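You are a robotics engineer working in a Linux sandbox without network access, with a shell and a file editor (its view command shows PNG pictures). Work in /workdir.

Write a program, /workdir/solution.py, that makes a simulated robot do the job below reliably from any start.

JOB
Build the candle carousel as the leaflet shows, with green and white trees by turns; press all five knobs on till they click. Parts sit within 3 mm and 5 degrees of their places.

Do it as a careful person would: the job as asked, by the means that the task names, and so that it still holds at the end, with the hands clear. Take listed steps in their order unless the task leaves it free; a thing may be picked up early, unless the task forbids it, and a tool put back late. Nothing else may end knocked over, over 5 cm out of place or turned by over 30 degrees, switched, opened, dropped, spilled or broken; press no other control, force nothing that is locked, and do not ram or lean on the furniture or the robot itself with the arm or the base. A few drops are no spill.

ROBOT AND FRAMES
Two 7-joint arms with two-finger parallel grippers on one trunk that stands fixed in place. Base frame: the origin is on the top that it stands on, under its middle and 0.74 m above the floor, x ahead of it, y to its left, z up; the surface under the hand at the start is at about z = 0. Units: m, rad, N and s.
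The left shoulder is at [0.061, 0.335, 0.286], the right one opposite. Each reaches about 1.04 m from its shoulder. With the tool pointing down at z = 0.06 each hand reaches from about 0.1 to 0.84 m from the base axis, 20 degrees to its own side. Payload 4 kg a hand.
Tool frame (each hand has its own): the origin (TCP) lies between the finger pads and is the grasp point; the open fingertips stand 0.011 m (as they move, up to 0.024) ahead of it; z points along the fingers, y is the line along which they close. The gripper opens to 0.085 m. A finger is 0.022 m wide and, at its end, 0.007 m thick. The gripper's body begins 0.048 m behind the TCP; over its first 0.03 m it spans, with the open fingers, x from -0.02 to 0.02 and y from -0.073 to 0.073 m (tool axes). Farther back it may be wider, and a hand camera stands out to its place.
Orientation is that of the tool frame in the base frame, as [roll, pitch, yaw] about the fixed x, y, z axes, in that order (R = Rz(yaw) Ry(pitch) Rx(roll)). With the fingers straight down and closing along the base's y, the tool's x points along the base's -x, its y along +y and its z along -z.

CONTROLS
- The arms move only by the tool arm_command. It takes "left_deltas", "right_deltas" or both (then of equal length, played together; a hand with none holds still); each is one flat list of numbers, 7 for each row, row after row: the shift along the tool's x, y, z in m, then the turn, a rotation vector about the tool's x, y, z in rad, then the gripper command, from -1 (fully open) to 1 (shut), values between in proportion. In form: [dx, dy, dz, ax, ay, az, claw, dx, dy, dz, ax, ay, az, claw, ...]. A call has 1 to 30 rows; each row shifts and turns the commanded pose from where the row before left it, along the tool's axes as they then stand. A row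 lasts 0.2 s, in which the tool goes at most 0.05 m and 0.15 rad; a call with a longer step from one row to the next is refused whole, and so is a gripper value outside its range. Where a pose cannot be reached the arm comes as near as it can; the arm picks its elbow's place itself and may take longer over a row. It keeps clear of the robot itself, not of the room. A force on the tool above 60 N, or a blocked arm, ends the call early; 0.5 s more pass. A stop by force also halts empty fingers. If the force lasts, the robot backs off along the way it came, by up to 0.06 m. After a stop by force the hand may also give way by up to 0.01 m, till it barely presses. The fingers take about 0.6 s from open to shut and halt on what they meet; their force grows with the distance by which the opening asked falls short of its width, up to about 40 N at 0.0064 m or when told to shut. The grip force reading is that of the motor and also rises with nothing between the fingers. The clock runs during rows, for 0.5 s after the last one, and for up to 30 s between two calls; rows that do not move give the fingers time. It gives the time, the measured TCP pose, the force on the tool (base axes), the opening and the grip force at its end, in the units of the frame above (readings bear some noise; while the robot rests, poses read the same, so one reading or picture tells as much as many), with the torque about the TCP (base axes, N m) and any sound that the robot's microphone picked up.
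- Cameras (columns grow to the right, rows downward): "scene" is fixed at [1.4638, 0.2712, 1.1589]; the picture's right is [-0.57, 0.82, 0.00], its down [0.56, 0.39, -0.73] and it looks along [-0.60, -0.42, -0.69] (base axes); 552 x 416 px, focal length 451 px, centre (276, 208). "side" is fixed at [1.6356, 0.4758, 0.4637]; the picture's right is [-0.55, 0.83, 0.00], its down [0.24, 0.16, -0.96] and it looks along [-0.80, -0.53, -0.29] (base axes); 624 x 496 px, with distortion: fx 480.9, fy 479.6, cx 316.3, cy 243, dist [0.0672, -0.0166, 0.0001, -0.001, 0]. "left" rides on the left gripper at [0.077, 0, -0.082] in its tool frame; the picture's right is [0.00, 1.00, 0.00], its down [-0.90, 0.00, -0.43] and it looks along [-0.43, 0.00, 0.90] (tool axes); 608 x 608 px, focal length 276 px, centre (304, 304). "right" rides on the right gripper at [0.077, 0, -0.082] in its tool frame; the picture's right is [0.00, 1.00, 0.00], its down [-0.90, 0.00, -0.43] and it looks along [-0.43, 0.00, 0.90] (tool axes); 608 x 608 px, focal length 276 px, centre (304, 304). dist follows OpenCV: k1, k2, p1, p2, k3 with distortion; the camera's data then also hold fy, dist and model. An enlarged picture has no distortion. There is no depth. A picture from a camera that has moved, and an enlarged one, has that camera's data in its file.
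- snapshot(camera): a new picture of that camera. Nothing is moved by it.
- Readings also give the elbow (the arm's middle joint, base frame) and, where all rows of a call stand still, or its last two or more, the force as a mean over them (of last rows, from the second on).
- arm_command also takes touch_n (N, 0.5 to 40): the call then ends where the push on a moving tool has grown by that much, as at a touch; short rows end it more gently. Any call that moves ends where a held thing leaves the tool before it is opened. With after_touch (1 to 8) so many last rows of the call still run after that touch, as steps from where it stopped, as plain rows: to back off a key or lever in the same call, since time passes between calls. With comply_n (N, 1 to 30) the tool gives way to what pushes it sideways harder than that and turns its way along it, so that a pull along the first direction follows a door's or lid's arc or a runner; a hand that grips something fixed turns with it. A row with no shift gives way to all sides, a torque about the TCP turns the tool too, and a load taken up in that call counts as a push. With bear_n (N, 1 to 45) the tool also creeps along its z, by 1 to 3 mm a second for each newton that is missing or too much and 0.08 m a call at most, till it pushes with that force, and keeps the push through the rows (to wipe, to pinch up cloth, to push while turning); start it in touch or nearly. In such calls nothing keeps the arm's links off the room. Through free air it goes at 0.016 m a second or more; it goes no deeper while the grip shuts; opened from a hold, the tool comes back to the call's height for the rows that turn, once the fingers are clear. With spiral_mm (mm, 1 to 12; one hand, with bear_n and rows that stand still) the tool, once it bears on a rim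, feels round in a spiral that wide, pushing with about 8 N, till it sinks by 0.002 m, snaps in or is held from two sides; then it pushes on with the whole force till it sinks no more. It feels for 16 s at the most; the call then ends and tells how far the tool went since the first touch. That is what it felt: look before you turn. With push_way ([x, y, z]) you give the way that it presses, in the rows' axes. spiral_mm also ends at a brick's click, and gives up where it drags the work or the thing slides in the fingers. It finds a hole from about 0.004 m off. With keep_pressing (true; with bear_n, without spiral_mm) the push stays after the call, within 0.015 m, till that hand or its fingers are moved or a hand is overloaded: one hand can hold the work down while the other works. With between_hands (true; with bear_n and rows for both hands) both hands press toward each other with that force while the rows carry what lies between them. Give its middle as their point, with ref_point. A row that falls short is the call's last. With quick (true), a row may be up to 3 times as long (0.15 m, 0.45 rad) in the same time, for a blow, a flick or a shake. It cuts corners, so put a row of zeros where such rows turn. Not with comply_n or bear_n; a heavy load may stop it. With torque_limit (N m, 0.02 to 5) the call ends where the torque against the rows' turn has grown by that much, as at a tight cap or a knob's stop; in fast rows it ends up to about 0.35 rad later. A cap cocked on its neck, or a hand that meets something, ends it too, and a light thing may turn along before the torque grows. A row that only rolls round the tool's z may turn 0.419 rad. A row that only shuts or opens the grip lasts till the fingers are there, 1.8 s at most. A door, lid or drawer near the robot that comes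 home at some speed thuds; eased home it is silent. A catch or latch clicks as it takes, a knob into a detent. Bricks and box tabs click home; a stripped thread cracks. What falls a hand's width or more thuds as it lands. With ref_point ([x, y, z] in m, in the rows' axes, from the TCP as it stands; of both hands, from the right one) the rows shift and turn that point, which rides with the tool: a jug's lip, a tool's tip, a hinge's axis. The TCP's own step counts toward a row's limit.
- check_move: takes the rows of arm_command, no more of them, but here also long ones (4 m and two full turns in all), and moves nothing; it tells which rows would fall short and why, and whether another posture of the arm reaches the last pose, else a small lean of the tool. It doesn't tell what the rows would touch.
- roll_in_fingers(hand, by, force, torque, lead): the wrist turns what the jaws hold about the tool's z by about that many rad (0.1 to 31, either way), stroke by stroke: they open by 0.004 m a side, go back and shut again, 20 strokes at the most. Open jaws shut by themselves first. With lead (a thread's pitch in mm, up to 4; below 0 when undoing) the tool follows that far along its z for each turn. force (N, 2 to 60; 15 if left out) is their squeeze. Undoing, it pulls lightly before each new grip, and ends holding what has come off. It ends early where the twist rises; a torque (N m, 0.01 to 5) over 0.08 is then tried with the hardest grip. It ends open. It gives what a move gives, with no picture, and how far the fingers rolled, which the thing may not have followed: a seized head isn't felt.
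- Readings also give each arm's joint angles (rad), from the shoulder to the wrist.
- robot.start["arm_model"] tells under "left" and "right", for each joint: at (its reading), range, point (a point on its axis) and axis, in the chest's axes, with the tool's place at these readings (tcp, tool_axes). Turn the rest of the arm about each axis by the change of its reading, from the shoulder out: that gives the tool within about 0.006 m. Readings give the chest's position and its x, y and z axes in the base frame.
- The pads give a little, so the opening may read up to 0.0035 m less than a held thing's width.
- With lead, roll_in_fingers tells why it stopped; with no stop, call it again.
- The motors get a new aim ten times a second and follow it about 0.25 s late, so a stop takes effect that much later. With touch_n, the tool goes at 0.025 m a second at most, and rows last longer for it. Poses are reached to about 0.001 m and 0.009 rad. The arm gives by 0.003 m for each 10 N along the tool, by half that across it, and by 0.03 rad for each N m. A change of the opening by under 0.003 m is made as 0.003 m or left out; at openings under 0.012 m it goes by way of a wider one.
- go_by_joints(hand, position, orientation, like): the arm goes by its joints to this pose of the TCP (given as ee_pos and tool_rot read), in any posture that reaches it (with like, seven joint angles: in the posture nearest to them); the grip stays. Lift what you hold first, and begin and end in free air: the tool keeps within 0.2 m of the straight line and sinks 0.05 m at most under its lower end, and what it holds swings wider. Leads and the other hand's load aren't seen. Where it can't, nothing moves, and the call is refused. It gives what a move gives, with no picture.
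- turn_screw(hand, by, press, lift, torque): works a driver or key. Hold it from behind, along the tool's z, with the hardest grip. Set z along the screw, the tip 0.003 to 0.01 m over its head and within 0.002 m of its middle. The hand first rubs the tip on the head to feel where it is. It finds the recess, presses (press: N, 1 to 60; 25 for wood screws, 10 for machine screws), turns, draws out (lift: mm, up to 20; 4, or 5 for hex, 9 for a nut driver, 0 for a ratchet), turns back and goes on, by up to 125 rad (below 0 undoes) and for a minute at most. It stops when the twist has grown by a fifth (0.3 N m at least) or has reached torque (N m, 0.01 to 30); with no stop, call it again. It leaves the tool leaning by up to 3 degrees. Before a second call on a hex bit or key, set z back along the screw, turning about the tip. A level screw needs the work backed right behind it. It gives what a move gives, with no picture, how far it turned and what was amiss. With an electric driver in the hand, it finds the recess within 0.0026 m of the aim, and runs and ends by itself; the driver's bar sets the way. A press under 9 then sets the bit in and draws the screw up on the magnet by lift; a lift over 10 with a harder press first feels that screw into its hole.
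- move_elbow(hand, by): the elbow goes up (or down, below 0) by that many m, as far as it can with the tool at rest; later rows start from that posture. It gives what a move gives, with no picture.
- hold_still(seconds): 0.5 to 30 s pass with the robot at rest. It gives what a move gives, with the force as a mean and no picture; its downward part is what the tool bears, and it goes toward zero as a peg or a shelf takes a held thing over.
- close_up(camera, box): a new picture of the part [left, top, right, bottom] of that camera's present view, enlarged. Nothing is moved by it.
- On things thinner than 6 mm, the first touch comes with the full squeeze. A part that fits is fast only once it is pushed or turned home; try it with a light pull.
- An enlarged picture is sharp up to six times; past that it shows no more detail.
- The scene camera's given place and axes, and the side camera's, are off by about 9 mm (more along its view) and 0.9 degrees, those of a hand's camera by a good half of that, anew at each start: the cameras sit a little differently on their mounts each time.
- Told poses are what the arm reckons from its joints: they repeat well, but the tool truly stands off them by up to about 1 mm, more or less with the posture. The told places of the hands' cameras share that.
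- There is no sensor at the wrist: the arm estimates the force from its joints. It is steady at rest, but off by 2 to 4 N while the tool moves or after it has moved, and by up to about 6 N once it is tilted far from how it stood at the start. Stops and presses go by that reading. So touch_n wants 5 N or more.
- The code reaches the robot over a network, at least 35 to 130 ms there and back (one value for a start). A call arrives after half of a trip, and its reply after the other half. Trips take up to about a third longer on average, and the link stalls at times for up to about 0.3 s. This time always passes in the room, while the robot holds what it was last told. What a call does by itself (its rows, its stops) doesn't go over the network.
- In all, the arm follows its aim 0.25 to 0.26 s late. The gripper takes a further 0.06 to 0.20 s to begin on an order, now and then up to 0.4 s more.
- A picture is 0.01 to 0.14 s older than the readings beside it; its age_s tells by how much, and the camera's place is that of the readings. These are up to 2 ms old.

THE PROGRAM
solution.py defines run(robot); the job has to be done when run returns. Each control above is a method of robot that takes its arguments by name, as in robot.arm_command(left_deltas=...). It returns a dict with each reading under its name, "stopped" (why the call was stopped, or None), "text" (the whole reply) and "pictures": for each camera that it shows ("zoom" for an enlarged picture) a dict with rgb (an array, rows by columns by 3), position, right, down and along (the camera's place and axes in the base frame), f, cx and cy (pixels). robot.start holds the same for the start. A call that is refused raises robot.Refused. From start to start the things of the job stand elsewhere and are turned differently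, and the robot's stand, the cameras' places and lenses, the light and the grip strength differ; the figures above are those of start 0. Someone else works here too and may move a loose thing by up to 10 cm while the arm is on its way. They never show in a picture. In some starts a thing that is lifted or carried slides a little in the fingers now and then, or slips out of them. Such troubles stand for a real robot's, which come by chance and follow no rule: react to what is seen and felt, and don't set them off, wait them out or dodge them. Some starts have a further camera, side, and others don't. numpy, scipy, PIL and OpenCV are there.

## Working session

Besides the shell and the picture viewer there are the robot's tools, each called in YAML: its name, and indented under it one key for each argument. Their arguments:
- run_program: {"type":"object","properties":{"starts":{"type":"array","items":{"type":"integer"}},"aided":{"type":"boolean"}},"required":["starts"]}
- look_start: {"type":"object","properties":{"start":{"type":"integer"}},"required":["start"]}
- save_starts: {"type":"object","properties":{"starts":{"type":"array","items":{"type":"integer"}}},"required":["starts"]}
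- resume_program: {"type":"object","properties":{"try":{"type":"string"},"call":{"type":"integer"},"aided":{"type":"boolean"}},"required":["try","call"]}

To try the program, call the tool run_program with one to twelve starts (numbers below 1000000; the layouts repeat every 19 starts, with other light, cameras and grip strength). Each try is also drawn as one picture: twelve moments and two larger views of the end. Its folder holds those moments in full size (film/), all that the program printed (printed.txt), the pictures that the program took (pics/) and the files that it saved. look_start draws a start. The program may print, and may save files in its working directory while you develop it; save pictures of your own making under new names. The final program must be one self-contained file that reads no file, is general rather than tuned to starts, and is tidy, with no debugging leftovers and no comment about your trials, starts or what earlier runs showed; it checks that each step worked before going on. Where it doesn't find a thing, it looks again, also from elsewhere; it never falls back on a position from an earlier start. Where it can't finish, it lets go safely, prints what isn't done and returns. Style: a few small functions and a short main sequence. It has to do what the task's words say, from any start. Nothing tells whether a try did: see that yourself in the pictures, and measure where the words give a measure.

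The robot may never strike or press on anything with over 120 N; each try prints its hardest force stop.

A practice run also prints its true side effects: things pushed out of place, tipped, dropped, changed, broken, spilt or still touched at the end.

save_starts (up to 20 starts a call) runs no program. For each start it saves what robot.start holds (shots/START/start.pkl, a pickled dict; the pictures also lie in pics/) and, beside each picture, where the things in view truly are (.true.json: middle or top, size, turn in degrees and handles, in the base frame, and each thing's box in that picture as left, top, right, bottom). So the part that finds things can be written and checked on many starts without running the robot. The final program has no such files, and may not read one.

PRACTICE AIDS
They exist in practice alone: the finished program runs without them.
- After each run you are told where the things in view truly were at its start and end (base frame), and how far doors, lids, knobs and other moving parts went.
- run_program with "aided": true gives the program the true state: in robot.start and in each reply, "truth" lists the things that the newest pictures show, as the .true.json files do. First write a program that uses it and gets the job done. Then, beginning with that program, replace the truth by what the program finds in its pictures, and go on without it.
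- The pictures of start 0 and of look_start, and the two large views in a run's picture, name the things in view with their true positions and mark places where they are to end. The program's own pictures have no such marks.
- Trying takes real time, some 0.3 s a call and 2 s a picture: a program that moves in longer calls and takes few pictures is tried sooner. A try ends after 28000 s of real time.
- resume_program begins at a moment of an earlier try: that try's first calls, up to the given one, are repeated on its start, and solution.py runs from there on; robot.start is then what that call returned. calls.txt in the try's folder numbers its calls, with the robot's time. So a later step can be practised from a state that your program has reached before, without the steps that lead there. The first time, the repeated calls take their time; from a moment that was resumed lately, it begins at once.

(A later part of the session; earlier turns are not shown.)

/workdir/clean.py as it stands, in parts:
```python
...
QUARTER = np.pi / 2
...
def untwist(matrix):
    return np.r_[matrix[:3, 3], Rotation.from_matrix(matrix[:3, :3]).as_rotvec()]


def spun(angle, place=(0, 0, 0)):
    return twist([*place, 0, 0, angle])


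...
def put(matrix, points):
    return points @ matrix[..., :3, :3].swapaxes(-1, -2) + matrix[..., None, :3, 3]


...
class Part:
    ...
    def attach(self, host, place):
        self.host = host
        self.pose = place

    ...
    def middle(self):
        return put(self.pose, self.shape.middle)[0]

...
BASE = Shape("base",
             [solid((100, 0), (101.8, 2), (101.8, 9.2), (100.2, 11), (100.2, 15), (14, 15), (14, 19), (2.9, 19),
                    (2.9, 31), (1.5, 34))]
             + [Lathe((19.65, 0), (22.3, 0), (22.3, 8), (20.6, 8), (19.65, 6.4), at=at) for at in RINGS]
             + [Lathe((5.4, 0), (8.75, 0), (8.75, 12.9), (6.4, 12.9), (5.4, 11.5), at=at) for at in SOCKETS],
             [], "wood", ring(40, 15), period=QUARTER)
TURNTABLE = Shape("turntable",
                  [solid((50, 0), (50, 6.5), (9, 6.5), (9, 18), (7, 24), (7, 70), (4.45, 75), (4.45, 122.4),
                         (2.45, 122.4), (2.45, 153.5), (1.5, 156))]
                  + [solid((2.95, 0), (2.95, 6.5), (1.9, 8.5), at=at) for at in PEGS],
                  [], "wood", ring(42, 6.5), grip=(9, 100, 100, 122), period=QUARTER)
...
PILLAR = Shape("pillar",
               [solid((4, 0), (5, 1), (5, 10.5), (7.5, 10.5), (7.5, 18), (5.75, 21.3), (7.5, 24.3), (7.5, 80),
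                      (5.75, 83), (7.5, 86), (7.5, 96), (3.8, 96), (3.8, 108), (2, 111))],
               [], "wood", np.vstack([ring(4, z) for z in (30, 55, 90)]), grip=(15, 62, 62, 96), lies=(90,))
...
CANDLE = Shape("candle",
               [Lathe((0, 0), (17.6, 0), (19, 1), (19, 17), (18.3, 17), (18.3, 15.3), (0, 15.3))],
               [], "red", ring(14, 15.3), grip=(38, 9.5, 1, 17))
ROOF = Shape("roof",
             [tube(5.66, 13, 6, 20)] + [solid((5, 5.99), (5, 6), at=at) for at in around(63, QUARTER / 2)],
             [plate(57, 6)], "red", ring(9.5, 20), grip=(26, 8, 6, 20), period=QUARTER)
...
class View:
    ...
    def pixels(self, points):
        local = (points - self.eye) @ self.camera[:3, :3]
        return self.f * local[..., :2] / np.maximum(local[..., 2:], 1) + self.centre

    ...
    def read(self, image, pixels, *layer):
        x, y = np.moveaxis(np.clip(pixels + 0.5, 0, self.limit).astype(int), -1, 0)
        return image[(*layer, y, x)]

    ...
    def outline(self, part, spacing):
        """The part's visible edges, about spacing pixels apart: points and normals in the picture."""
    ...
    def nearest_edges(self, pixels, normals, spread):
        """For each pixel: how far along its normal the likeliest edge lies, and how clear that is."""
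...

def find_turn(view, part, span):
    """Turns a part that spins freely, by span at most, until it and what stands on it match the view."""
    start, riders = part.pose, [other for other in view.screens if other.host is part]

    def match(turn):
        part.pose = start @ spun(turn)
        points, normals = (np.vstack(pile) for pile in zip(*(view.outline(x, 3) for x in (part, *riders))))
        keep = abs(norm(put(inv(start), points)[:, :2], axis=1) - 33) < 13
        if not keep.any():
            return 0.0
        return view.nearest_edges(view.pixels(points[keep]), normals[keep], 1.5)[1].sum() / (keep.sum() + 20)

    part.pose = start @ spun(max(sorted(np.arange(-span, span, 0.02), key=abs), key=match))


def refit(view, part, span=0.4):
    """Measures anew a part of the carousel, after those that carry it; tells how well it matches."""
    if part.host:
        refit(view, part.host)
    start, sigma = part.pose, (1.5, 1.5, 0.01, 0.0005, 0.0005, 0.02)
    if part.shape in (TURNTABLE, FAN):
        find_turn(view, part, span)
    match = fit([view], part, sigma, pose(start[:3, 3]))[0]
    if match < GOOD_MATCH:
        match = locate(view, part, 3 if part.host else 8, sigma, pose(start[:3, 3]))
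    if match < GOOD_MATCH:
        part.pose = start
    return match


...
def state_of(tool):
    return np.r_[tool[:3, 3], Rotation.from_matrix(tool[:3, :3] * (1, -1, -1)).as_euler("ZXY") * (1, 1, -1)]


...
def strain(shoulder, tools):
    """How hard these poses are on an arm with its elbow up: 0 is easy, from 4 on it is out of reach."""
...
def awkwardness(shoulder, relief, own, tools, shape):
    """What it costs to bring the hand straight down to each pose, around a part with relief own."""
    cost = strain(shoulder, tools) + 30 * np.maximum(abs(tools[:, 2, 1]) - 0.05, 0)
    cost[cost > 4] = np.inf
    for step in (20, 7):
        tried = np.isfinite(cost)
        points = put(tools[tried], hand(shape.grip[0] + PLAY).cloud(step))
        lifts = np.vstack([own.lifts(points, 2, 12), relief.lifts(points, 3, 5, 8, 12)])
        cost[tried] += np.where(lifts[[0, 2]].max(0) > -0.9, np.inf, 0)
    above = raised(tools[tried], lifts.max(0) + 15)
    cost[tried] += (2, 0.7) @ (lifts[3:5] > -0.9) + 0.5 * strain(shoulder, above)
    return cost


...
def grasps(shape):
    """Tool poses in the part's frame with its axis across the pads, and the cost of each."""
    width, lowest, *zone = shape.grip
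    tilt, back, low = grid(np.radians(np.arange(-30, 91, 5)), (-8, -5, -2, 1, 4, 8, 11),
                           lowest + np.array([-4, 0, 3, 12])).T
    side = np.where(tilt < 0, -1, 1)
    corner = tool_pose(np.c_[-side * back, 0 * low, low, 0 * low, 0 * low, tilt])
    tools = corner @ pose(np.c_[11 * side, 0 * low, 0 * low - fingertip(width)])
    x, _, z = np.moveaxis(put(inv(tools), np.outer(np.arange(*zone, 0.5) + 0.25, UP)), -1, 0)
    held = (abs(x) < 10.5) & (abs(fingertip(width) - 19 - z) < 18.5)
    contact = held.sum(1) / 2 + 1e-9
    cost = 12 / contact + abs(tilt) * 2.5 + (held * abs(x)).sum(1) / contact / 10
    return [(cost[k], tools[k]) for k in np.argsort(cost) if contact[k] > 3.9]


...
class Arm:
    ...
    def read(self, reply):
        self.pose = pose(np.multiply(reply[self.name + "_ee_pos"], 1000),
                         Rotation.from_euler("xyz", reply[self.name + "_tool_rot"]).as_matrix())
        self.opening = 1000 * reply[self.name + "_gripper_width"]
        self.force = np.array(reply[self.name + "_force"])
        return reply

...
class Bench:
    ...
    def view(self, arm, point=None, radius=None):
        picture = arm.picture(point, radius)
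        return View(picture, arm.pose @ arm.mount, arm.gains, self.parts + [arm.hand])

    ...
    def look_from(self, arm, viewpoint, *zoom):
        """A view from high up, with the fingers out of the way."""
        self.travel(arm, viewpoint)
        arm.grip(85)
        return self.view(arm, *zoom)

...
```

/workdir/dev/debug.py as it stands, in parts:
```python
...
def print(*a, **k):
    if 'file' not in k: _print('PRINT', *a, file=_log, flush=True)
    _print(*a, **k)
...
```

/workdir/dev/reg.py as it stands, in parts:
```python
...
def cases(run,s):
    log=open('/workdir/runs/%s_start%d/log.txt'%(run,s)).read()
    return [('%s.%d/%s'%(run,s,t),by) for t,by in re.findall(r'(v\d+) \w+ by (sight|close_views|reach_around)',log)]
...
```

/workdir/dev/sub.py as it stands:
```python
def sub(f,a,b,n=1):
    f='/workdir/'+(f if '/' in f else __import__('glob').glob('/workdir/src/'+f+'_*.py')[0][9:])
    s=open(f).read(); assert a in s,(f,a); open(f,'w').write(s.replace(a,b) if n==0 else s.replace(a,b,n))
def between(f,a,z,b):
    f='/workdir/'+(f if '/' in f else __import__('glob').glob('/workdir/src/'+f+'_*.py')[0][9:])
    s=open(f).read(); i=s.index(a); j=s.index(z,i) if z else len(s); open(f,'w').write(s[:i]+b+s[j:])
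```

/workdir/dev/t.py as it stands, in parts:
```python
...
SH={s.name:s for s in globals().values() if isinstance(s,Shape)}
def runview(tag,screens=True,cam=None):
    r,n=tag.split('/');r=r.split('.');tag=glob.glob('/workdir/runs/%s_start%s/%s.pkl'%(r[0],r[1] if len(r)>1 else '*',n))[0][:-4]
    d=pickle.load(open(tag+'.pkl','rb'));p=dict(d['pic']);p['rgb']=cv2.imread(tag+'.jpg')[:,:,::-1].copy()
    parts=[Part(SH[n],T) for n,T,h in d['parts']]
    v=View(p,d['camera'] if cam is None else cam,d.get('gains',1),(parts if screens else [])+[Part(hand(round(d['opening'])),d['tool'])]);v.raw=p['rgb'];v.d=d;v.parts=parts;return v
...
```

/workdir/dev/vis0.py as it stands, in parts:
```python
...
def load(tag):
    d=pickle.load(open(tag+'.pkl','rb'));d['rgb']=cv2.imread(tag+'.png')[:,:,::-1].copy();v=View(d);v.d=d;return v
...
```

View /workdir/start0/pics/000_scene.png

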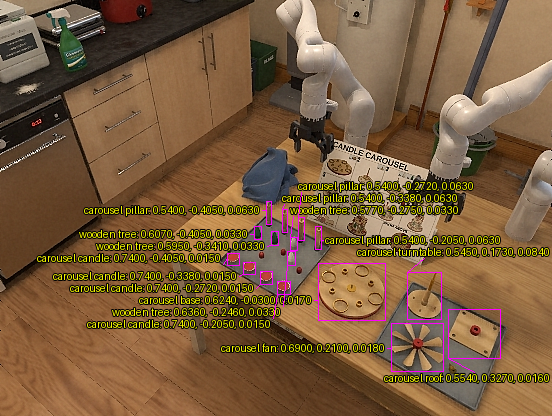

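```bash
cd /workdir; ls; ls runs | tail -20; ls dev; cat dev/t.py dev/ov.py dev/reg.py dev/sub.py; ls runs/019_start8 | head -30; free -m; nproc
```

```text
__pycache__
clean.py
dev
lg
mk.sh
mont.py
pics
rs.sh
runs
shots
solution.py
src
start0
012_start10
012_start13
012_start9
013_start0
013_start9
014_start0
014_start13
014_start9
015_start13
016_start13
017_start13
018_start13
019_start1
019_start2
019_start3
019_start4
019_start5
019_start6
019_start7
019_start8
acc.npy
cal0.npy
cal0.pkl
col.py
debug.py
e1.py
e2.py
e3.py
e4.py
e5.py
e6.py
e7.py
extra.py
lib0.py
m1.py
m2.py
m3.py
m4.py
m5.py
ov.py
q1.py
q2.py
q3.py
q4.py
q5.py
q6.py
reg.py
sol.py
sub.py
t.py
t1.py
t2.py
t3.py
t4.py
t5.py
t6.py
t7.py
tray.py
vis0.py
x1.py
x2.py
import sys,pickle,glob,time,json
src=''.join(open(f).read() for f in sorted(glob.glob('/workdir/src/[a-z]_*.py')))
open('/workdir/dev/sol.py','w').write(src)
sys.path.insert(0,'/workdir/dev');sys.path.insert(0,'/workdir')
from sol import *
np.set_printoptions(precision=2,suppress=True,linewidth=200)
CAL=pickle.load(open('/workdir/dev/cal0.pkl','rb'))
for k in CAL: CAL[k]=CAL[k].copy();CAL[k][:3,3]*=1e3
def oldview(tag,arm=None,screens=(),hand_too=True):
    d=pickle.load(open('/workdir/'+tag+'.pkl','rb'));d['rgb']=cv2.imread('/workdir/'+tag+'.png')[:,:,::-1].copy()
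    cam=pose(np.array(d['position'])*1e3,Rotation.from_matrix(np.column_stack([d['right'],d['down'],d['along']])).as_matrix())
    if arm: cam=cam@CAL[arm]
    sc=list(screens)
    if 'p' in d and hand_too: sc.append(Part(hand(round(d.get('w',.085)*1e3)),pose(np.array(d['p'])*1e3,d['R'])))
    v=View(d,cam,sc);v.rgb=d['rgb'];v.d=d;return v
def draw(v,parts,k=1):
    im=cv2.resize(v.raw,None,fx=k,fy=k,interpolation=cv2.INTER_CUBIC)
    for p in parts:
        P,n=v.outline(p,4)
        if len(P)==0: continue
        u=v.pixels(P);d,w=v.nearest_edges(u,n,1)
        for a,b in zip(u,w): cv2.circle(im,tuple(np.round(((a+.5)*k-.5)*16).astype(int)),12,(0,255,255) if b>0.1 else (255,0,255),-1,cv2.LINE_AA,4)
    return im
def show(ims,cols=3,scale=1,out='/workdir/pics/m.png'):
    ims=[cv2.resize(i,None,fx=scale,fy=scale,interpolation=cv2.INTER_AREA) if scale!=1 else i for i in ims]
    while len(ims)%cols: ims.append(np.zeros_like(ims[0]))
    cv2.imwrite(out,np.vstack([np.hstack(ims[i:i+cols]) for i in range(0,len(ims),cols)])[:,:,::-1])
def desc(T): 
    return '%s tilt %.1f dir %.0f yaw %.1f'%(T[:3,3].round(2),np.degrees(np.arccos(np.clip(T[2,2],-1,1))),np.degrees(np.arctan2(T[1,2],T[0,2])),np.degrees(np.arctan2(T[1,0],T[0,0])))

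SH={s.name:s for s in globals().values() if isinstance(s,Shape)}
def runview(tag,screens=True,cam=None):
    r,n=tag.split('/');r=r.split('.');tag=glob.glob('/workdir/runs/%s_start%s/%s.pkl'%(r[0],r[1] if len(r)>1 else '*',n))[0][:-4]
    d=pickle.load(open(tag+'.pkl','rb'));p=dict(d['pic']);p['rgb']=cv2.imread(tag+'.jpg')[:,:,::-1].copy()
    parts=[Part(SH[n],T) for n,T,h in d['parts']]
    v=View(p,d['camera'] if cam is None else cam,d.get('gains',1),(parts if screens else [])+[Part(hand(round(d['opening'])),d['tool'])]);v.raw=p['rgb'];v.d=d;v.parts=parts;return v
def rectify(v,x0,x1,y0,y1,z,k=1):
    X,Y=np.meshgrid(np.arange(x1,x0,-1/k),np.arange(y1,y0,-1/k),indexing='ij')
    u=v.pixels(np.stack([X,Y,0*X+z],-1)).astype(np.float32)
    return cv2.remap(v.raw,u,None,cv2.INTER_LINEAR)
from t import *
# usage: ov.py cols scale tags...   draws the recorded fits
ims=[]
for t in sys.argv[3:]:
    v=runview(t.rstrip('-'));ps=[Part(SH[n],T) for n,B,T,m in v.d['fits']]
    names={p.shape.name for p in ps}
    v.screens=[s for s in v.screens if not any(s.shape is p.shape and norm(s.middle-p.middle)<15 for p in ps)]
    im=draw(v,[] if t[-1]=='-' else ps);cv2.putText(im,t,(5,15),0,.5,(255,255,0),1);ims.append(im)
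show(ims,int(sys.argv[1]),float(sys.argv[2]))
from t import *
import re,sol,collections,resource
from multiprocessing import Pool
def cases(run,s):
    log=open('/workdir/runs/%s_start%d/log.txt'%(run,s)).read()
    return [('%s.%d/%s'%(run,s,t),by) for t,by in re.findall(r'(v\d+) \w+ by (sight|close_views|reach_around)',log)]
def variant(k,norml):
    def ne(self, pixels, normals, spread):
        steps = np.arange(-3 * spread - 3, 3 * spread + 3.1, 0.5)
        spots = (pixels[:, None] + normals[:, None] * steps[:, None]).astype(np.float32)
        sideways = (normals[:, None, ::-1] * (1, -1)).astype(np.float32)
        across = sum(cv2.remap(self.lab, spots + k * sideways, None, cv2.INTER_LINEAR,borderMode=cv2.BORDER_REPLICATE) for k in range(-2, 3))
        slope = norm(across[:, 4:] - across[:, :-4], axis=2) / 10
        if norml: slope=slope*(50+norml)/(across[...,0].mean(1,keepdims=True)/5+norml)
        before, here, after, steps = slope[:, :-2], slope[:, 1:-1], slope[:, 2:], steps[3:-3]
        peaks = (here >= before) & (here >= after)
        offsets = steps + peaks * 0.25 * (before - after) / np.minimum(before - 2 * here + after, -1e-6)
        clarity = peaks * (here / (here + k)) ** 2 * np.exp(-0.5 * (offsets / spread) ** 2)
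        best = np.arange(len(pixels)), clarity.argmax(1)
        return offsets[best], clarity[best]
    return ne
VAR=[(2,0),(2,10),(1.3,10),(1,30)]
def one(c):
    tag,by=c;v=runview(tag);out=[];rng=np.random.default_rng(0)
    for n,B,T,m in v.d['fits']:
        if n=='base' and len(v.d['fits'])>2: continue
        if n=="pillar's tip" and by!='sight': continue
        if m<0.1 and n!="pillar's tip": continue
        me=[q for q in v.screens if q.shape.name==n and norm(q.pose[:3,3]-T[:3,3])<12]
        p=me[0] if me else Part(SH[n],T)
        row=[]
        for var in VAR:
            View.nearest_edges=variant(*var)
            p.pose=T.copy();g=fit([v],p,(1,1,.01,.002,.002,.02),pose(T[:3,3]))[0];G=p.pose
            p.pose=pose(polar(9,rng.uniform(0,6.3)))@T;b=fit([v],p,(1,1,.01,.002,.002,.02),pose(T[:3,3]))[0]
            if norm(p.pose[:3,3]-G[:3,3])<2: b=0
            row.append((g,b));p.pose=G
        out.append((n+' '+by[:5],tag,row))
    return out
if __name__=='__main__':
    cs=[c for s in (1,3,6,7,8) for c in cases('019',s)][::2]
    res=sum(Pool(2).map(one,cs),[])
    by=collections.defaultdict(list)
    for n,t,r in res: by[n].append(r)
    for n in sorted(by):
        a=np.array(by[n]);print('%-22s %3d'%(n,len(a)),' | '.join('%.2f %.2f bad %.2f'%(a[:,k,0].min(),np.median(a[:,k,0]),a[:,k,1].max()) for k in range(len(VAR))))
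def sub(f,a,b,n=1):
    f='/workdir/'+(f if '/' in f else __import__('glob').glob('/workdir/src/'+f+'_*.py')[0][9:])
    s=open(f).read(); assert a in s,(f,a); open(f,'w').write(s.replace(a,b) if n==0 else s.replace(a,b,n))
def between(f,a,z,b):
    f='/workdir/'+(f if '/' in f else __import__('glob').glob('/workdir/src/'+f+'_*.py')[0][9:])
    s=open(f).read(); i=s.index(a); j=s.index(z,i) if z else len(s); open(f,'w').write(s[:i]+b+s[j:])
calls.txt
film
film.png
log.txt
pics
printed.txt
solution.py
state_119.txt
state_140.txt
state_158.txt
state_194.txt
state_212.txt
state_230.txt
state_247.txt
state_264.txt
state_281.txt
state_299.txt
state_322.txt
state_341.txt
state_413.txt
state_436.txt
state_610.txt
state_635.txt
state_660.txt
state_684.txt
state_718.txt
state_743.txt
v001.jpg
v001.pkl
v002.jpg
               total        used        free      shared  buff/cache   available
Mem:            3984         360        3473          13         374        3624
Swap:              0           0           0
2
```

```bash
cd /workdir; for s in 1 2 3 4 5 6 7 8; do echo "== $s"; grep -E "PRINT|^real|Trace|Error" runs/019_start$s/log.txt | cut -c1-150; grep -c DONE runs/019_start$s/log.txt; tail -1 runs/019_start$s/calls.txt | cut -c1-100; done
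```

```text
== 1
PRINT the turntable is not where it was; looking again
PRINT the knob and its place are not both to be seen; looking again
PRINT the knob and its place are not both to be seen; looking again
PRINT the knob and its place are not both to be seen; looking again
PRINT the knob and its place are not both to be seen; looking again
PRINT the knob and its place are not both to be seen; looking again
PRINT no top knob lies so that it can be put in place; looking again
PRINT no top knob lies so that it can be put in place; looking again
PRINT no top knob lies so that it can be put in place; looking again
PRINT no top knob lies so that it can be put in place; looking again
PRINT no top knob lies so that it can be put in place; looking again
PRINT stopped, as no top knob lies so that it can be put in place; not done: 1 x top knob
real 2758.272596359253
19
980 2176.7 s arm_command
== 2
PRINT the roof does not go into its place; looking again
PRINT the roof does not go into its place; looking again
PRINT the knob and its place are not both to be seen; looking again
PRINT the knob and its place are not both to be seen; looking again
PRINT the fan and its place are not both to be seen; looking again
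PRINT the fan and its place are not both to be seen; looking again
PRINT the fan and its place are not both to be seen; looking again
PRINT the fan and its place are not both to be seen; looking again
PRINT the fan and its place are not both to be seen; looking again
PRINT stopped, as the fan and its place are not both to be seen; not done: 1 x top knob
real 2689.979083776474
18
1051 2115.6 s arm_command
== 3
PRINT the candle and its place are not both to be seen; looking again
PRINT the candle and its place are not both to be seen; looking again
PRINT the candle and its place are not both to be seen; looking again
PRINT the candle and its place are not both to be seen; looking again
PRINT the candle and its place are not both to be seen; looking again
PRINT stopped, as the candle and its place are not both to be seen; not done: 1 x roof, 1 x fan, 1 x top knob, 1 x candle, 4 x knob
real 1649.4781436920166
11
640 1367.2 s arm_command
== 4
0
73 141.9 s snapshot
== 5
0
90 190.9 s close_up
== 6
PRINT the pillar and its place are not both to be seen; looking again
PRINT the candle does not go into its place; looking again
PRINT the candle does not go into its place; looking again
PRINT the candle does not go into its place; looking again
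PRINT the candle and its place are not both to be seen; looking again
PRINT the candle and its place are not both to be seen; looking again
PRINT the candle and its place are not both to be seen; looking again
PRINT the candle and its place are not both to be seen; looking again
PRINT the candle and its place are not both to be seen; looking again
PRINT stopped, as the candle and its place are not both to be seen; not done: 1 x roof, 1 x fan, 1 x top knob, 4 x knob
real 2267.7933695316315
12
891 1875.8 s arm_command
== 7
PRINT the candle slipped out of the fingers; looking again
PRINT the candle is not where it was; looking again
PRINT the candle is not where it was; looking again
PRINT the candle is not where it was; looking again
PRINT the candle is not where it was; looking again
PRINT stopped, as the candle is not where it was; not done: 1 x roof, 1 x fan, 1 x top knob, 3 x candle, 4 x knob
real 1505.459359407425
10
571 1278.8 s arm_command
== 8
PRINT the candle and its place are not both to be seen; looking again
PRINT the knob and its place are not both to be seen; looking again
PRINT the knob and its place are not both to be seen; looking again
PRINT the knob is not where it was; looking again
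real 1953.6336863040924
20
749 1493.1 s arm_command
```

View /workdir/runs/019_start8/film.png

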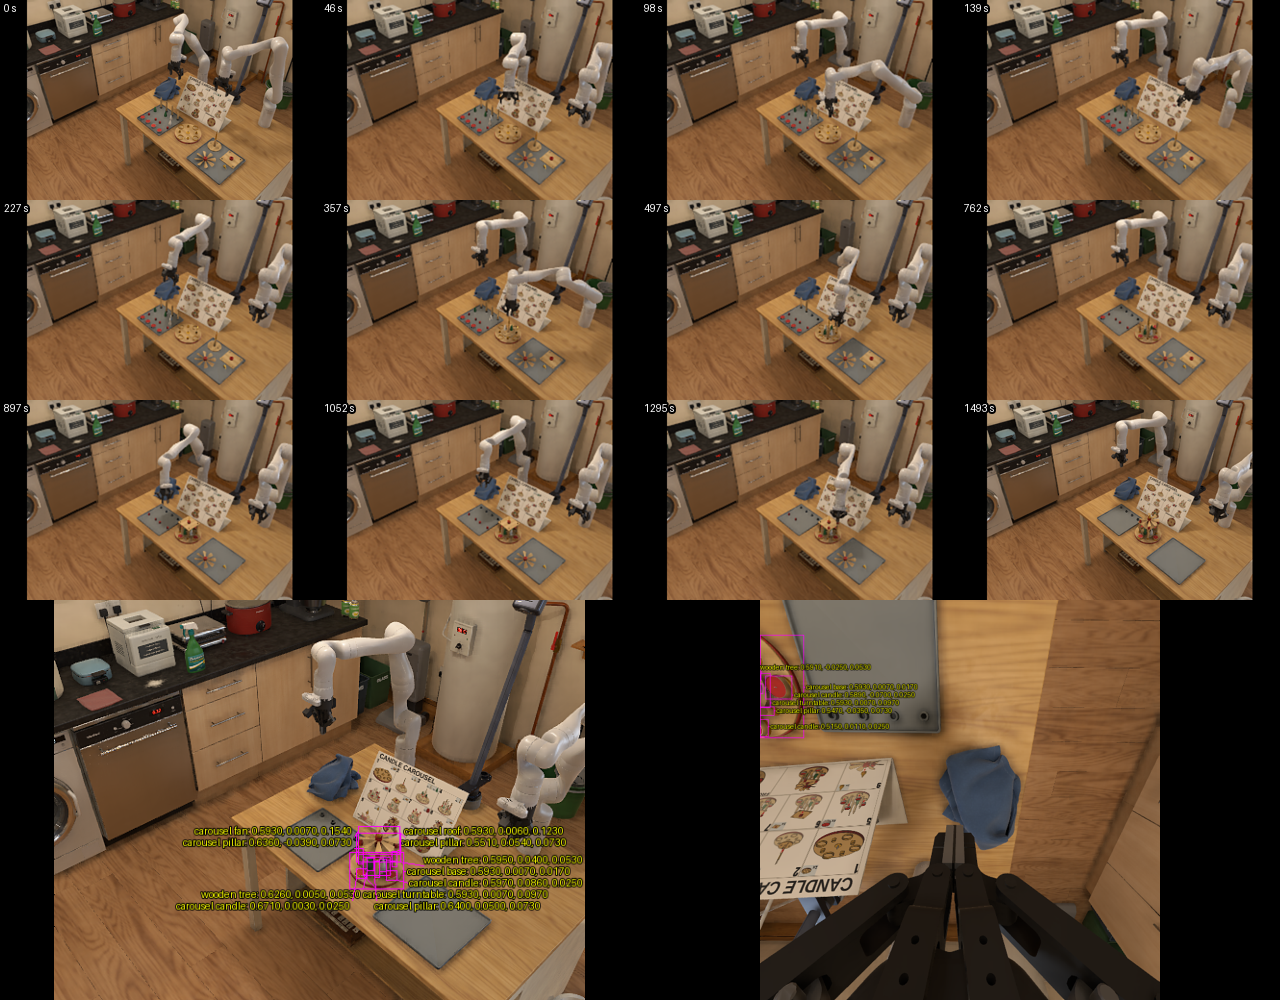

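```bash
cd /workdir; grep -B22 "slipped" runs/019_start7/log.txt | sed 's/moved \[0.0, 0.0, 0.0\]//; s/ q \[[^]]*\]//; s/-0\.0\b/0/g; s/\.0\b//g; s/, / /g; s/  */ /g' | cut -c1-220; echo; grep -h "refit.*pillar's tip" runs/019_start*/log.txt | sed "s/.*tip m/m/; s/\[.*moved/moved/; s/TRUE.*//" | tr '\n' ';'
```

```text
 r t602 2 [618.4 55.6 59.4] [-8.5 0.5 0.6] err [-0.6 0.6 0.3] F [-0.3 -0.7 0.4] w 37.4 by insert
 r t606 12 {'touch_n': 6} [619.6 54 48.8] [-8.5 0.6 0.6] err [0.6 -1 1.4] F [-1.1 -0.7 0.8] w 37.4 by lower
 r t606 1 [619.7 54.2 47.5] [-8.5 0.1 0.4] err [0.1 0.2 -1.3] F [-0.8 0 -0.9] w 47.9 by back_off
 r t608 5 [619.6 54.1 70.1] [-8.5 0.1 0.4] err [-0.1 -0.1 0.5] F [-0.4 0.1 -2.6] w 47.9 by back_off
v051 right by close_views zoom 2.4 real 822
 refit v051 base m 0.20 tint 0.00 [539 67.7 0] tilt 0.1 dir -158 yaw -8.9 moved [0 0 0] TRUE err [0 0.7 0] tilt 0 yaw 81
 refit v051 candle m 0.59 tint 1.00 [616.5 55.1 15.1] tilt 0.1 dir -157 yaw -128.9 moved [0.5 -0.5 0] TRUE err [0.5 0.1 -1.4] tilt 0 yaw -126
DONE candle call 299 TRUE err [0.5 0.1 -1.4] tilt 0 yaw -126
CHOOSE candle goal [551 144.8 15] tilt 0.1 dir -158 yaw -8.9 ('right' '[689.7 -171.5 6] tilt 0 dir -123 yaw 0' 'grasp' '[692.7 -171.5 38.8] [0 0 0]') 1.1s
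 r t610 1 [619.8 53.1 81.6] [-8.5 0.1 0.4] err [0.2 -1 0] F [-0.3 0.8 -0.5] w 47.9 by fly
 r t615 17 [692.1 -171.1 55.7] [-0.1 0.4 -0.1] err [-0.6 0.4 -1.1] F [-0.9 1.1 1.3] w 47.9 by fly
 r t616 4 [693.2 -171.5 53.9] [-0.1 -0.3 0.1] err [0.5 0 0.1] F [-1.3 0 1.4] w 47.9 by fly
v052 right by reach_around zoom 3.3 real 831
 locate v052 candle m 0.53 tint 1.00 [690.6 -171.7 6] tilt 0 dir 170 yaw 9.8 moved [0.9 -0.2 0] TRUE err [0.6 0.3 -0.5] tilt 0 yaw 0
 r t618 4 [693.2 -171.2 46.1] [10.2 0.3 -0.1] err [-0.3 0 0.3] F [-0.8 -0.7 -0.1] w 47.9 by reach_around
 r t619 5 {'touch_n': 6} [693.6 -171.1 38.8] [9.8 0 0.3] err [0.1 0.1 0] F [-1.6 -1.1 -0.5] w 47.9 by lower
 r t621 1 [693.6 -171.1 38.9] [9.8 0 0.4] err [0 0 0.1] F [-1.7 -1 -0.4] w 37.1 by reach_around
 r t622 2 [693.9 -171.1 57.8] [9.8 0 0.4] err [0.3 0 0.9] F [-1.9 0 -1.5] w 37.1 by fly
 r t625 30 [642.4 -54.2 87.3] [35.7 0.1 0.3] err [90.9 -202 -70.3] F [0.2 0.9 -2.2] w 0 stopped in row 11 (right hand): the held thing left the tool; cmd is now the measured one by fly
 r t626 1 [642.4 -54.5 87.7] [35.6 0.1 0.2] err [0 -0.3 0.4] F [-0.3 1.2 -2.2] w 0 by fly
 r t630 21 [550.8 147.9 156.4] [81.1 -0.2 0.2] err [-0.7 0.1 -1.2] F [-0.1 -2.2 0.2] w 0 by fly
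 r t633 8 [551 148 78.2] [81 -0.1 0.3] err [-0.5 0.2 0.2] F [1 0.3 0.1] w 0 by fly
PRINT the candle slipped out of the fingers; looking again

m 0.00 moved [0.0, 0.0, 0.0] ;m 0.00 moved [0.0, 0.0, 0.0] ;m 0.00 moved [0.0, 0.0, -0.0] ;m 0.00 moved [-0.0, -0.0, -0.0] ;m 0.00 moved [0.0, 0.0, 0.0] ;m 0.40 moved [0.2, 0.2, -0.0] ;m 0.00 moved [0.0, -0.0, 0.0] ;m 0.32 moved [0.2, -0.0, -0.0] ;m 0.00 moved [0.0, 0.0, 0.0] ;m 0.35 moved [0.2, -1.1, -0.0] ;m 0.00 moved [0.0, -0.0, 0.0] ;m 0.44 moved [-0.8, 0.4, 0.0] ;m 0.00 moved [0.0, -0.0, 0.0] ;m 0.00 moved [0.0, -0.0, -0.0] ;m 0.00 moved [0.0, 0.0, 0.0] ;m 0.50 moved [-0.4, -0.8, 0.0] ;m 0.00 moved [0.0, 0.0, 0.0] ;m 0.37 moved [2.5, 0.1, -0.0] ;m 0.00 moved [-0.0, -0.0, 0.0] ;m 0.28 moved [1.4, 0.7, -0.0] ;m 0.00 moved [0.0, -0.0, 0.0] ;m 0.27 moved [0.4, -0.5, -0.0] ;m 0.00 moved [0.0, -0.0, -0.0] ;m 0.00 moved [-0.0, 0.0, 0.0] ;m 0.00 moved [0.0, -0.0, 0.0] ;m 0.43 moved [-0.3, 0.2, 0.0] ;m 0.00 moved [-0.0, 0.0, 0.0] ;m 0.36 moved [0.1, 0.2, 0.0] ;m 0.00 moved [0.0, 0.0, -0.0] ;m 0.35 moved [1.1, -0.0, -0.0] ;m 0.00 moved [0.0, -0.0, 0.0] ;m 0.31 moved [0.1, 1.2, -0.0] ;m 0.00 moved [0.0, -0.0, 0.0] ;
```

```bash
cd /workdir/dev; cat > s1.py <<'E'
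from t import *
import re,collections
from reg import cases
by=collections.defaultdict(list)
for s in (1,2,3,6,7,8):
    for tag,w in cases('019',s):
        if w!='sight': continue
        d=pickle.load(open('/workdir/runs/019_start%d/%s.pkl'%(s,tag.split('/')[1]),'rb'))
        n,B,T,m=d['fits'][0];mid=SH[n].middle
        sh=d['tool'][:3,:3].T@(put(T,mid)-put(B,mid))[0]
        rot=untwist(inv(d['tool'])@T@inv(B)@d['tool'])[3:]
        by[n].append((tag,m,sh,np.degrees(rot),np.degrees(state_of(d['tool'])[5])))
for n in by:
    a=np.array([r[2] for r in by[n]]);r=np.array([r[3] for r in by[n]]);print(n,len(a),'shift mean',a.mean(0),'sd',a.std(0),'rot sd',r.std(0))
    for t,m,sh,rot,tl in by[n]:
        if norm(sh)>1.0 or norm(rot)>1.5: print('    ',t,'%.2f'%m,sh,rot,'tilt %.0f'%tl)
E
python3 s1.py
```

```text
turntable 6 shift mean [-0.07  0.03 -0.03] sd [0.25 0.12 0.09] rot sd [0.05 0.08 0.15]
green tree 12 shift mean [-0.07 -0.08 -0.01] sd [0.28 0.15 0.07] rot sd [0.19 0.46 0.23]
white tree 12 shift mean [-0.05 -0.11 -0.04] sd [0.26 0.11 0.06] rot sd [0.1  0.54 0.22]
pillar 26 shift mean [-0.37 -0.08 -0.01] sd [0.35 0.18 0.04] rot sd [0.19 0.29 0.09]
candle 42 shift mean [-0.13 -0.07  0.18] sd [0.27 0.11 0.13] rot sd [0.15 0.16 0.23]
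     019.2/v051 0.61 [-1.04  0.04 -0.26] [ 0.05 -0.35 -0.05] tilt 25
roof 9 shift mean [-0.13  0.25  0.32] sd [0.75 0.49 0.24] rot sd [0.18 0.26 0.12]
     019.2/v064 0.24 [1.74 1.6  0.1 ] [ 0.06 -0.67  0.13] tilt -0
     019.2/v065 0.27 [-1.    0.31  0.03] [-0.19 -0.56  0.2 ] tilt 1
     019.2/v081 0.44 [-0.9   0.02  0.55] [ 0.25 -0.    0.27] tilt -0
knob 21 shift mean [ 0.09 -0.14  0.07] sd [0.25 0.19 0.04] rot sd [0.18 0.21 0.04]
fan 8 shift mean [-0.03  0.06  0.08] sd [0.16 0.08 0.15] rot sd [0.19 0.13 0.11]
top knob 1 shift mean [-0.22  0.02  0.08] sd [0. 0. 0.] rot sd [0. 0. 0.]
```

```bash
cd /workdir; grep -E "search.*top knob|CHOOSE top" runs/019_start1/log.txt | cut -c1-200 | head -24; grep -E "search.*top knob|CHOOSE top" runs/019_start8/log.txt | cut -c1-260 | tail -3; python3 - <<'E'
import json,glob
for d in sorted(glob.glob('shots/*'),key=lambda s:int(s.split('/')[1])):
    seen={}
    for f in glob.glob(d+'/**/*.true.json',recursive=True):
        j=json.load(open(f)); j=j if isinstance(j,list) else j.get('things',j)
        for t in j:
            if t.get('tilt'): seen[(t['name'],tuple(t.get('centre',())))]=t['tilt']
    print(d,seen)
E
```

```text
    search 1.2s v018 top knob m 0.37 tint 1.00 [667.3, 452.2, 18.2] tilt 111.5 dir -177 yaw 2.0 moved [0.0, 0.0, 0.0] 
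    search 1.3s v024 top knob m 0.44 tint 1.00 [666.5, 456.0, 18.0] tilt 110.9 dir -167 yaw 13.6 moved [0.0, 0.0, 0.0] 
    search 3.2s v075 top knob m 0.41 tint 1.00 [666.3, 455.7, 18.0] tilt 110.9 dir -167 yaw 13.8 moved [0.0, 0.0, 0.0] 
    search 2.3s v082 top knob m 0.44 tint 1.00 [666.4, 456.4, 18.1] tilt 111.2 dir -167 yaw 13.7 moved [0.0, 0.0, 0.0] 
    search 1.7s v089 top knob m 0.40 tint 1.00 [666.2, 455.8, 17.9] tilt 110.9 dir -167 yaw 13.8 moved [0.0, 0.0, 0.0] 
    search 1.8s v096 top knob m 0.42 tint 1.00 [665.7, 455.9, 18.0] tilt 110.8 dir -166 yaw 13.9 moved [0.0, 0.0, 0.0] 
    search 1.7s v103 top knob m 0.42 tint 1.00 [666.1, 455.7, 18.1] tilt 111.1 dir -167 yaw 13.8 moved [0.0, 0.0, 0.0] 
CHOOSE top knob goal [556.6, 79.9, 166.0] tilt 0.0 dir -156 yaw 4.0 None 0.3s
CHOOSE top knob goal [556.6, 79.9, 166.0] tilt 0.0 dir -156 yaw 4.0 ('left', '[553.1, 254.5, 6.0] tilt 0.0 dir 0 yaw 0.0', 'grasp', '[553.1, 254.5, 32.0] [-0.0, 0.0, 0.0]') 0.2s
CHOOSE top knob goal [553.1, 254.5, 6.0] tilt 0.0 dir 0 yaw 0.0 None 0.3s
CHOOSE top knob goal [556.6, 79.9, 166.0] tilt 0.0 dir -156 yaw 4.0 ('left', '[537.5, 254.5, 15.0] tilt 90.0 dir 0 yaw 0.0', 'grasp', '[556.3, 254.5, 33.4] [-0.0, 0.0, -15.0]') 0.4s
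CHOOSE top knob goal [537.5, 254.5, 15.0] tilt 90.0 dir 0 yaw 0.0 None 0.3s
CHOOSE top knob goal [556.6, 79.9, 166.0] tilt 0.0 dir -156 yaw 4.0 ('left', '[542.1, 243.4, 15.0] tilt 90.0 dir 45 yaw 45.0', 'grasp', '[555.4, 256.7, 33.4] [45.0, 0.0, -15.0]') 0.4s
CHOOSE top knob goal [542.1, 243.4, 15.0] tilt 90.0 dir 45 yaw 45.0 None 0.3s
CHOOSE top knob goal [556.6, 79.9, 166.0] tilt 0.0 dir -156 yaw 4.0 ('left', '[553.1, 238.9, 15.0] tilt 90.0 dir 90 yaw 90.0', 'grasp', '[553.1, 257.7, 33.4] [90.0, 0.0, -15.0]') 0.4s
CHOOSE top knob goal [553.1, 238.9, 15.0] tilt 90.0 dir 90 yaw 90.0 None 0.3s
CHOOSE top knob goal [556.6, 79.9, 166.0] tilt 0.0 dir -156 yaw 4.0 ('left', '[564.1, 243.4, 15.0] tilt 90.0 dir 135 yaw 135.0', 'grasp', '[552.1, 255.5, 34.8] [135.0, 0.0, -10.0]') 0.4s
CHOOSE top knob goal [564.1, 243.4, 15.0] tilt 90.0 dir 135 yaw 135.0 None 0.3s
CHOOSE top knob goal [556.6, 79.9, 166.0] tilt 0.0 dir -156 yaw 4.0 ('right', '[568.7, 254.5, 15.0] tilt 90.0 dir 180 yaw 180.0', 'grasp', '[548.2, 254.5, 34.8] [180.0, 0.0, -20.0]') 0.4s
CHOOSE top knob goal [568.7, 254.5, 15.0] tilt 90.0 dir 180 yaw 180.0 None 0.3s
CHOOSE top knob goal [556.6, 79.9, 166.0] tilt 0.0 dir -156 yaw 4.0 ('left', '[564.1, 265.5, 15.0] tilt 90.0 dir -135 yaw -135.0', 'grasp', '[550.8, 252.2, 33.4] [-135.0, 0.0, -15.0]') 0.4s
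CHOOSE top knob goal [564.1, 265.5, 15.0] tilt 90.0 dir -135 yaw -135.0 None 0.3s
CHOOSE top knob goal [556.6, 79.9, 166.0] tilt 0.0 dir -156 yaw 4.0 ('left', '[553.1, 270.1, 15.0] tilt 90.0 dir -90 yaw -90.0', 'grasp', '[553.1, 257.1, 37.0] [-90.0, 0.0, -0.0]') 0.4s
CHOOSE top knob goal [553.1, 270.1, 15.0] tilt 90.0 dir -90 yaw -90.0 None 0.3s
    search 1.7s v084 top knob m 0.49 tint 1.00 [638.3, 378.5, 18.1] tilt 111.3 dir 77 yaw -103.7 moved [0.0, 0.0, 0.0] 
    search 1.7s v090 top knob m 0.47 tint 1.00 [637.9, 378.6, 18.1] tilt 111.3 dir 77 yaw -103.7 moved [0.0, 0.0, 0.0] 
CHOOSE top knob goal [592.2, 8.5, 166.0] tilt 0.0 dir -177 yaw -2.2 ('left', '[637.9, 378.6, 18.1] tilt 111.3 dir 77 yaw -103.7', 'grasp', '[642.6, 398.2, 33.8] [76.8, 0.2, -21.3]') 0.4s
shots/0 {}
shots/1 {}
shots/2 {}
shots/3 {}
shots/4 {}
shots/5 {}
shots/6 {}
shots/7 {}
shots/8 {}
shots/9 {}
shots/10 {}
shots/11 {}
shots/12 {}
shots/13 {}
shots/14 {}
shots/15 {}
shots/16 {}
shots/17 {}
shots/18 {}
```

```bash
cd /workdir; for s in 1 2 3 6 7 8; do echo "== $s"; awk '/CHOOSE/{exit} {print}' runs/019_start$s/log.txt | grep search | grep -v "tilt 0\.[0-9] " | grep -v -E "nothing|leaflet" | cut -c1-170; done; grep -E "search.*(top knob| knob)" runs/019_start8/log.txt | cut -c1-130 | tail -12
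```

```text
== 1
    search 1.2s v018 top knob m 0.37 tint 1.00 [667.3, 452.2, 18.2] tilt 111.5 dir -177 yaw 2.0 moved [0.0, 0.0, 0.0] 
== 2
== 3
    search 1.2s v018 top knob m 0.49 tint 1.00 [604.0, 440.3, 18.0] tilt 111.0 dir 76 yaw -104.3 moved [0.0, 0.0, 0.0] 
== 6
    search 2.6s v018 top knob m 0.48 tint 1.00 [729.1, 370.3, 18.2] tilt 111.8 dir -106 yaw 74.0 moved [0.0, 0.0, 0.0] 
== 7
    search 2.9s v018 top knob m 0.48 tint 1.00 [598.2, 425.2, 18.0] tilt 110.8 dir 106 yaw -74.4 moved [0.0, 0.0, 0.0] 
== 8
    search 1.2s v018 top knob m 0.48 tint 1.00 [636.0, 379.7, 17.9] tilt 110.8 dir 74 yaw -105.4 moved [0.0, 0.0, 0.0] 
    search 1.1s v078 knob m 0.60 tint 1.00 [671.7, -220.6, 6.0] tilt 0.0 dir -136 yaw 0.0 moved [0.0, 0.0, 0.0] 
    search 1.1s v078 knob m 0.57 tint 1.00 [672.5, -269.9, 6.0] tilt 0.0 dir -178 yaw 0.0 moved [0.0, 0.0, 0.0] 
    search 1.7s v084 top knob m 0.49 tint 1.00 [638.3, 378.5, 18.1] tilt 111.3 dir 77 yaw -103.7 moved [0.0, 0.0, 0.0] 
    search 1.2s v085 knob m 0.64 tint 1.00 [669.7, -135.4, 6.0] tilt 0.0 dir -130 yaw 0.0 moved [0.0, 0.0, 0.0] 
    search 1.1s v085 knob m 0.62 tint 1.00 [672.1, -353.3, 6.0] tilt 0.0 dir 118 yaw 0.0 moved [0.0, 0.0, 0.0] 
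    search 1.1s v085 knob m 0.61 tint 1.00 [672.0, -220.1, 6.0] tilt 0.0 dir -133 yaw 0.0 moved [0.0, 0.0, 0.0] 
    search 1.0s v085 knob m 0.58 tint 1.00 [672.8, -269.4, 6.0] tilt 0.0 dir 174 yaw 0.0 moved [0.0, 0.0, 0.0] 
    search 1.7s v090 top knob m 0.47 tint 1.00 [637.9, 378.6, 18.1] tilt 111.3 dir 77 yaw -103.7 moved [0.0, 0.0, 0.0] 
    search 2.2s v091 knob m 0.59 tint 1.00 [671.9, -353.9, 6.0] tilt 0.0 dir 122 yaw 0.0 moved [0.0, 0.0, 0.0] 
    search 1.2s v091 knob m 0.59 tint 1.00 [671.9, -220.8, 6.0] tilt 0.0 dir -143 yaw 0.0 moved [0.0, 0.0, 0.0] 
    search 1.9s v091 knob m 0.58 tint 1.00 [675.3, -187.2, 6.0] tilt 0.0 dir -128 yaw 0.0 moved [0.0, 0.0, 0.0] 
    search 1.1s v091 knob m 0.57 tint 1.00 [672.7, -270.0, 6.0] tilt 0.0 dir 176 yaw 0.0 moved [0.0, 0.0, 0.0] 
```

```bash
cd /workdir; cp -r src src_bak_019; PYTHONPATH=dev python3 - <<'E'
from sub import *
# ---- planner: grasps from all round, but the camera has to stay above
sub('d','''    cost = strain(shoulder, tools) + 30 * np.maximum(abs(tools[:, 2, 1]) - 0.05, 0)
    cost[cost > 4] = np.inf
''','''    cost = strain(shoulder, tools) + 30 * np.maximum(abs(tools[:, 2, 1]) - 0.05, 0)
    cost[(cost > 4) | (tools[:, 2, 0] < -0.6) | (tools[:, 2, 2] > 0.05)] = np.inf
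''')
sub('d','np.arange(-30, 91, 5)','np.arange(-115, 116, 5)')
# ---- vision
between('c','def find_turn','def refit','''def find_turn(view, part, span):
    """Turns a round part, by span at most, until it and what stands on it match the view."""
    start, riders = part.pose, [other for other in view.screens if other.host is part]
    radius, width = (75, 22) if part.shape is BASE else (33, 13)

    def match(turn):
        part.pose = start @ spun(turn)
        points, normals = (np.vstack(pile) for pile in zip(*(view.outline(x, 3) for x in (part, *riders))))
        keep = abs(norm(put(inv(start), points)[:, :2], axis=1) - radius) < width
        if not keep.any():
            return 0.0
        return view.nearest_edges(view.pixels(points[keep]), normals[keep], 1.5)[1].sum() / (keep.sum() + 20)

    part.pose = start @ spun(max(sorted(np.arange(-span, span, 0.02), key=abs), key=match))


''')
E
cat > dev/s2.py <<'E'
from t import *
import re
def hosted(v):
    base=[p for p in v.parts if p.shape is BASE][0]
    for p in v.parts:
        if p.shape in (PILLAR,CANDLE,ROOF,TURNTABLE) and norm(p.middle[:2]-base.middle[:2])<95: p.attach(base,p.pose)
    return base
for s in (1,2,3,6,8):
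    log=open('/workdir/runs/019_start%d/log.txt'%s).read()
    for t in re.findall(r'(v\d+) \w+ by look_from[^\n]*\n +refit v\d+ base',log)[::2]:
        v=runview('019.%d/%s'%(s,t));base=hosted(v)
        tr=[x for x in v.d['truth'] if 'base' in x['name']]
        y0=np.degrees(untwist(base.pose)[5])
        m0=refit(v,base);y1=np.degrees(untwist(base.pose)[5]);t0=time.time()
        find_turn(v,base,QUARTER/2);m=refit(v,base);y2=np.degrees(untwist(base.pose)[5])
        e=lambda y:(y-tr[0]['yaw']+45)%90-45
        print(s,t,len([p for p in v.parts if p.host]),'yaw err %.1f -> %.1f (%.2f) -> %.1f (%.2f)'%(e(y0),e(y1),m0,e(y2),m),(base.middle-np.array(tr[0]['centre'])*1e3)[:2],'%.1fs'%(time.time()-t0))
E
cd dev; python3 s2.py
```

```text
1 v017 0 yaw err -0.4 -> -0.3 (0.54) -> -0.4 (0.54) [-1.15 -0.73] 2.4s
1 v074 10 yaw err -2.4 -> -2.4 (0.52) -> -0.4 (0.52) [-0.26 -0.53] 4.7s
1 v088 10 yaw err -1.5 -> -1.5 (0.50) -> -0.6 (0.51) [-0.42 -0.28] 4.8s
1 v102 10 yaw err 1.9 -> 1.9 (0.50) -> -0.7 (0.51) [-0.69 -0.94] 4.6s
1 v128 10 yaw err -0.4 -> -0.4 (0.53) -> -0.7 (0.52) [-0.2 -0.6] 4.5s
1 v138 10 yaw err -1.7 -> -1.7 (0.53) -> -0.8 (0.53) [-0.33 -0.35] 4.5s
2 v017 0 yaw err -2.6 -> -0.4 (0.58) -> -0.4 (0.58) [-0.91  0.12] 2.3s
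2 v077 9 yaw err 30.4 -> 30.3 (0.48) -> -0.9 (0.56) [0.44 0.39] 4.3s
2 v094 10 yaw err 0.8 -> 0.8 (0.52) -> -0.6 (0.53) [0.17 0.3 ] 4.5s
2 v121 10 yaw err 0.2 -> 0.2 (0.54) -> -0.1 (0.55) [0.75 0.26] 4.8s
2 v135 10 yaw err 0.2 -> 0.2 (0.55) -> -0.1 (0.55) [0.02 0.26] 4.7s
3 v017 0 yaw err 1.5 -> 0.1 (0.59) -> 0.1 (0.59) [0.96 0.73] 2.4s
3 v068 7 yaw err -0.6 -> 0.1 (0.60) -> 0.1 (0.60) [0.81 1.07] 4.3s
3 v082 7 yaw err -0.4 -> 0.1 (0.59) -> 0.1 (0.59) [0.9  1.12] 4.2s
6 v017 0 yaw err 0.2 -> 0.1 (0.61) -> 0.1 (0.61) [-0.59  0.34] 2.5s
6 v062 5 yaw err -0.0 -> 0.0 (0.61) -> 0.0 (0.61) [ 0.17 -0.25] 4.1s
6 v080 5 yaw err 1.9 -> 0.1 (0.60) -> 0.1 (0.60) [-0.18 -0.14] 4.1s
6 v104 8 yaw err 0.3 -> -0.2 (0.59) -> -0.3 (0.59) [0.32 0.09] 4.3s
6 v118 8 yaw err 0.1 -> -0.0 (0.60) -> -0.1 (0.60) [0.45 0.09] 4.4s
8 v017 0 yaw err 1.9 -> 0.4 (0.58) -> 0.4 (0.58) [-0.93  1.32] 2.4s
8 v076 10 yaw err 0.6 -> 0.6 (0.55) -> 0.3 (0.56) [-0.53  1.91] 4.7s
8 v089 10 yaw err 1.0 -> 1.0 (0.56) -> 0.7 (0.56) [-0.21  1.34] 4.4s
```

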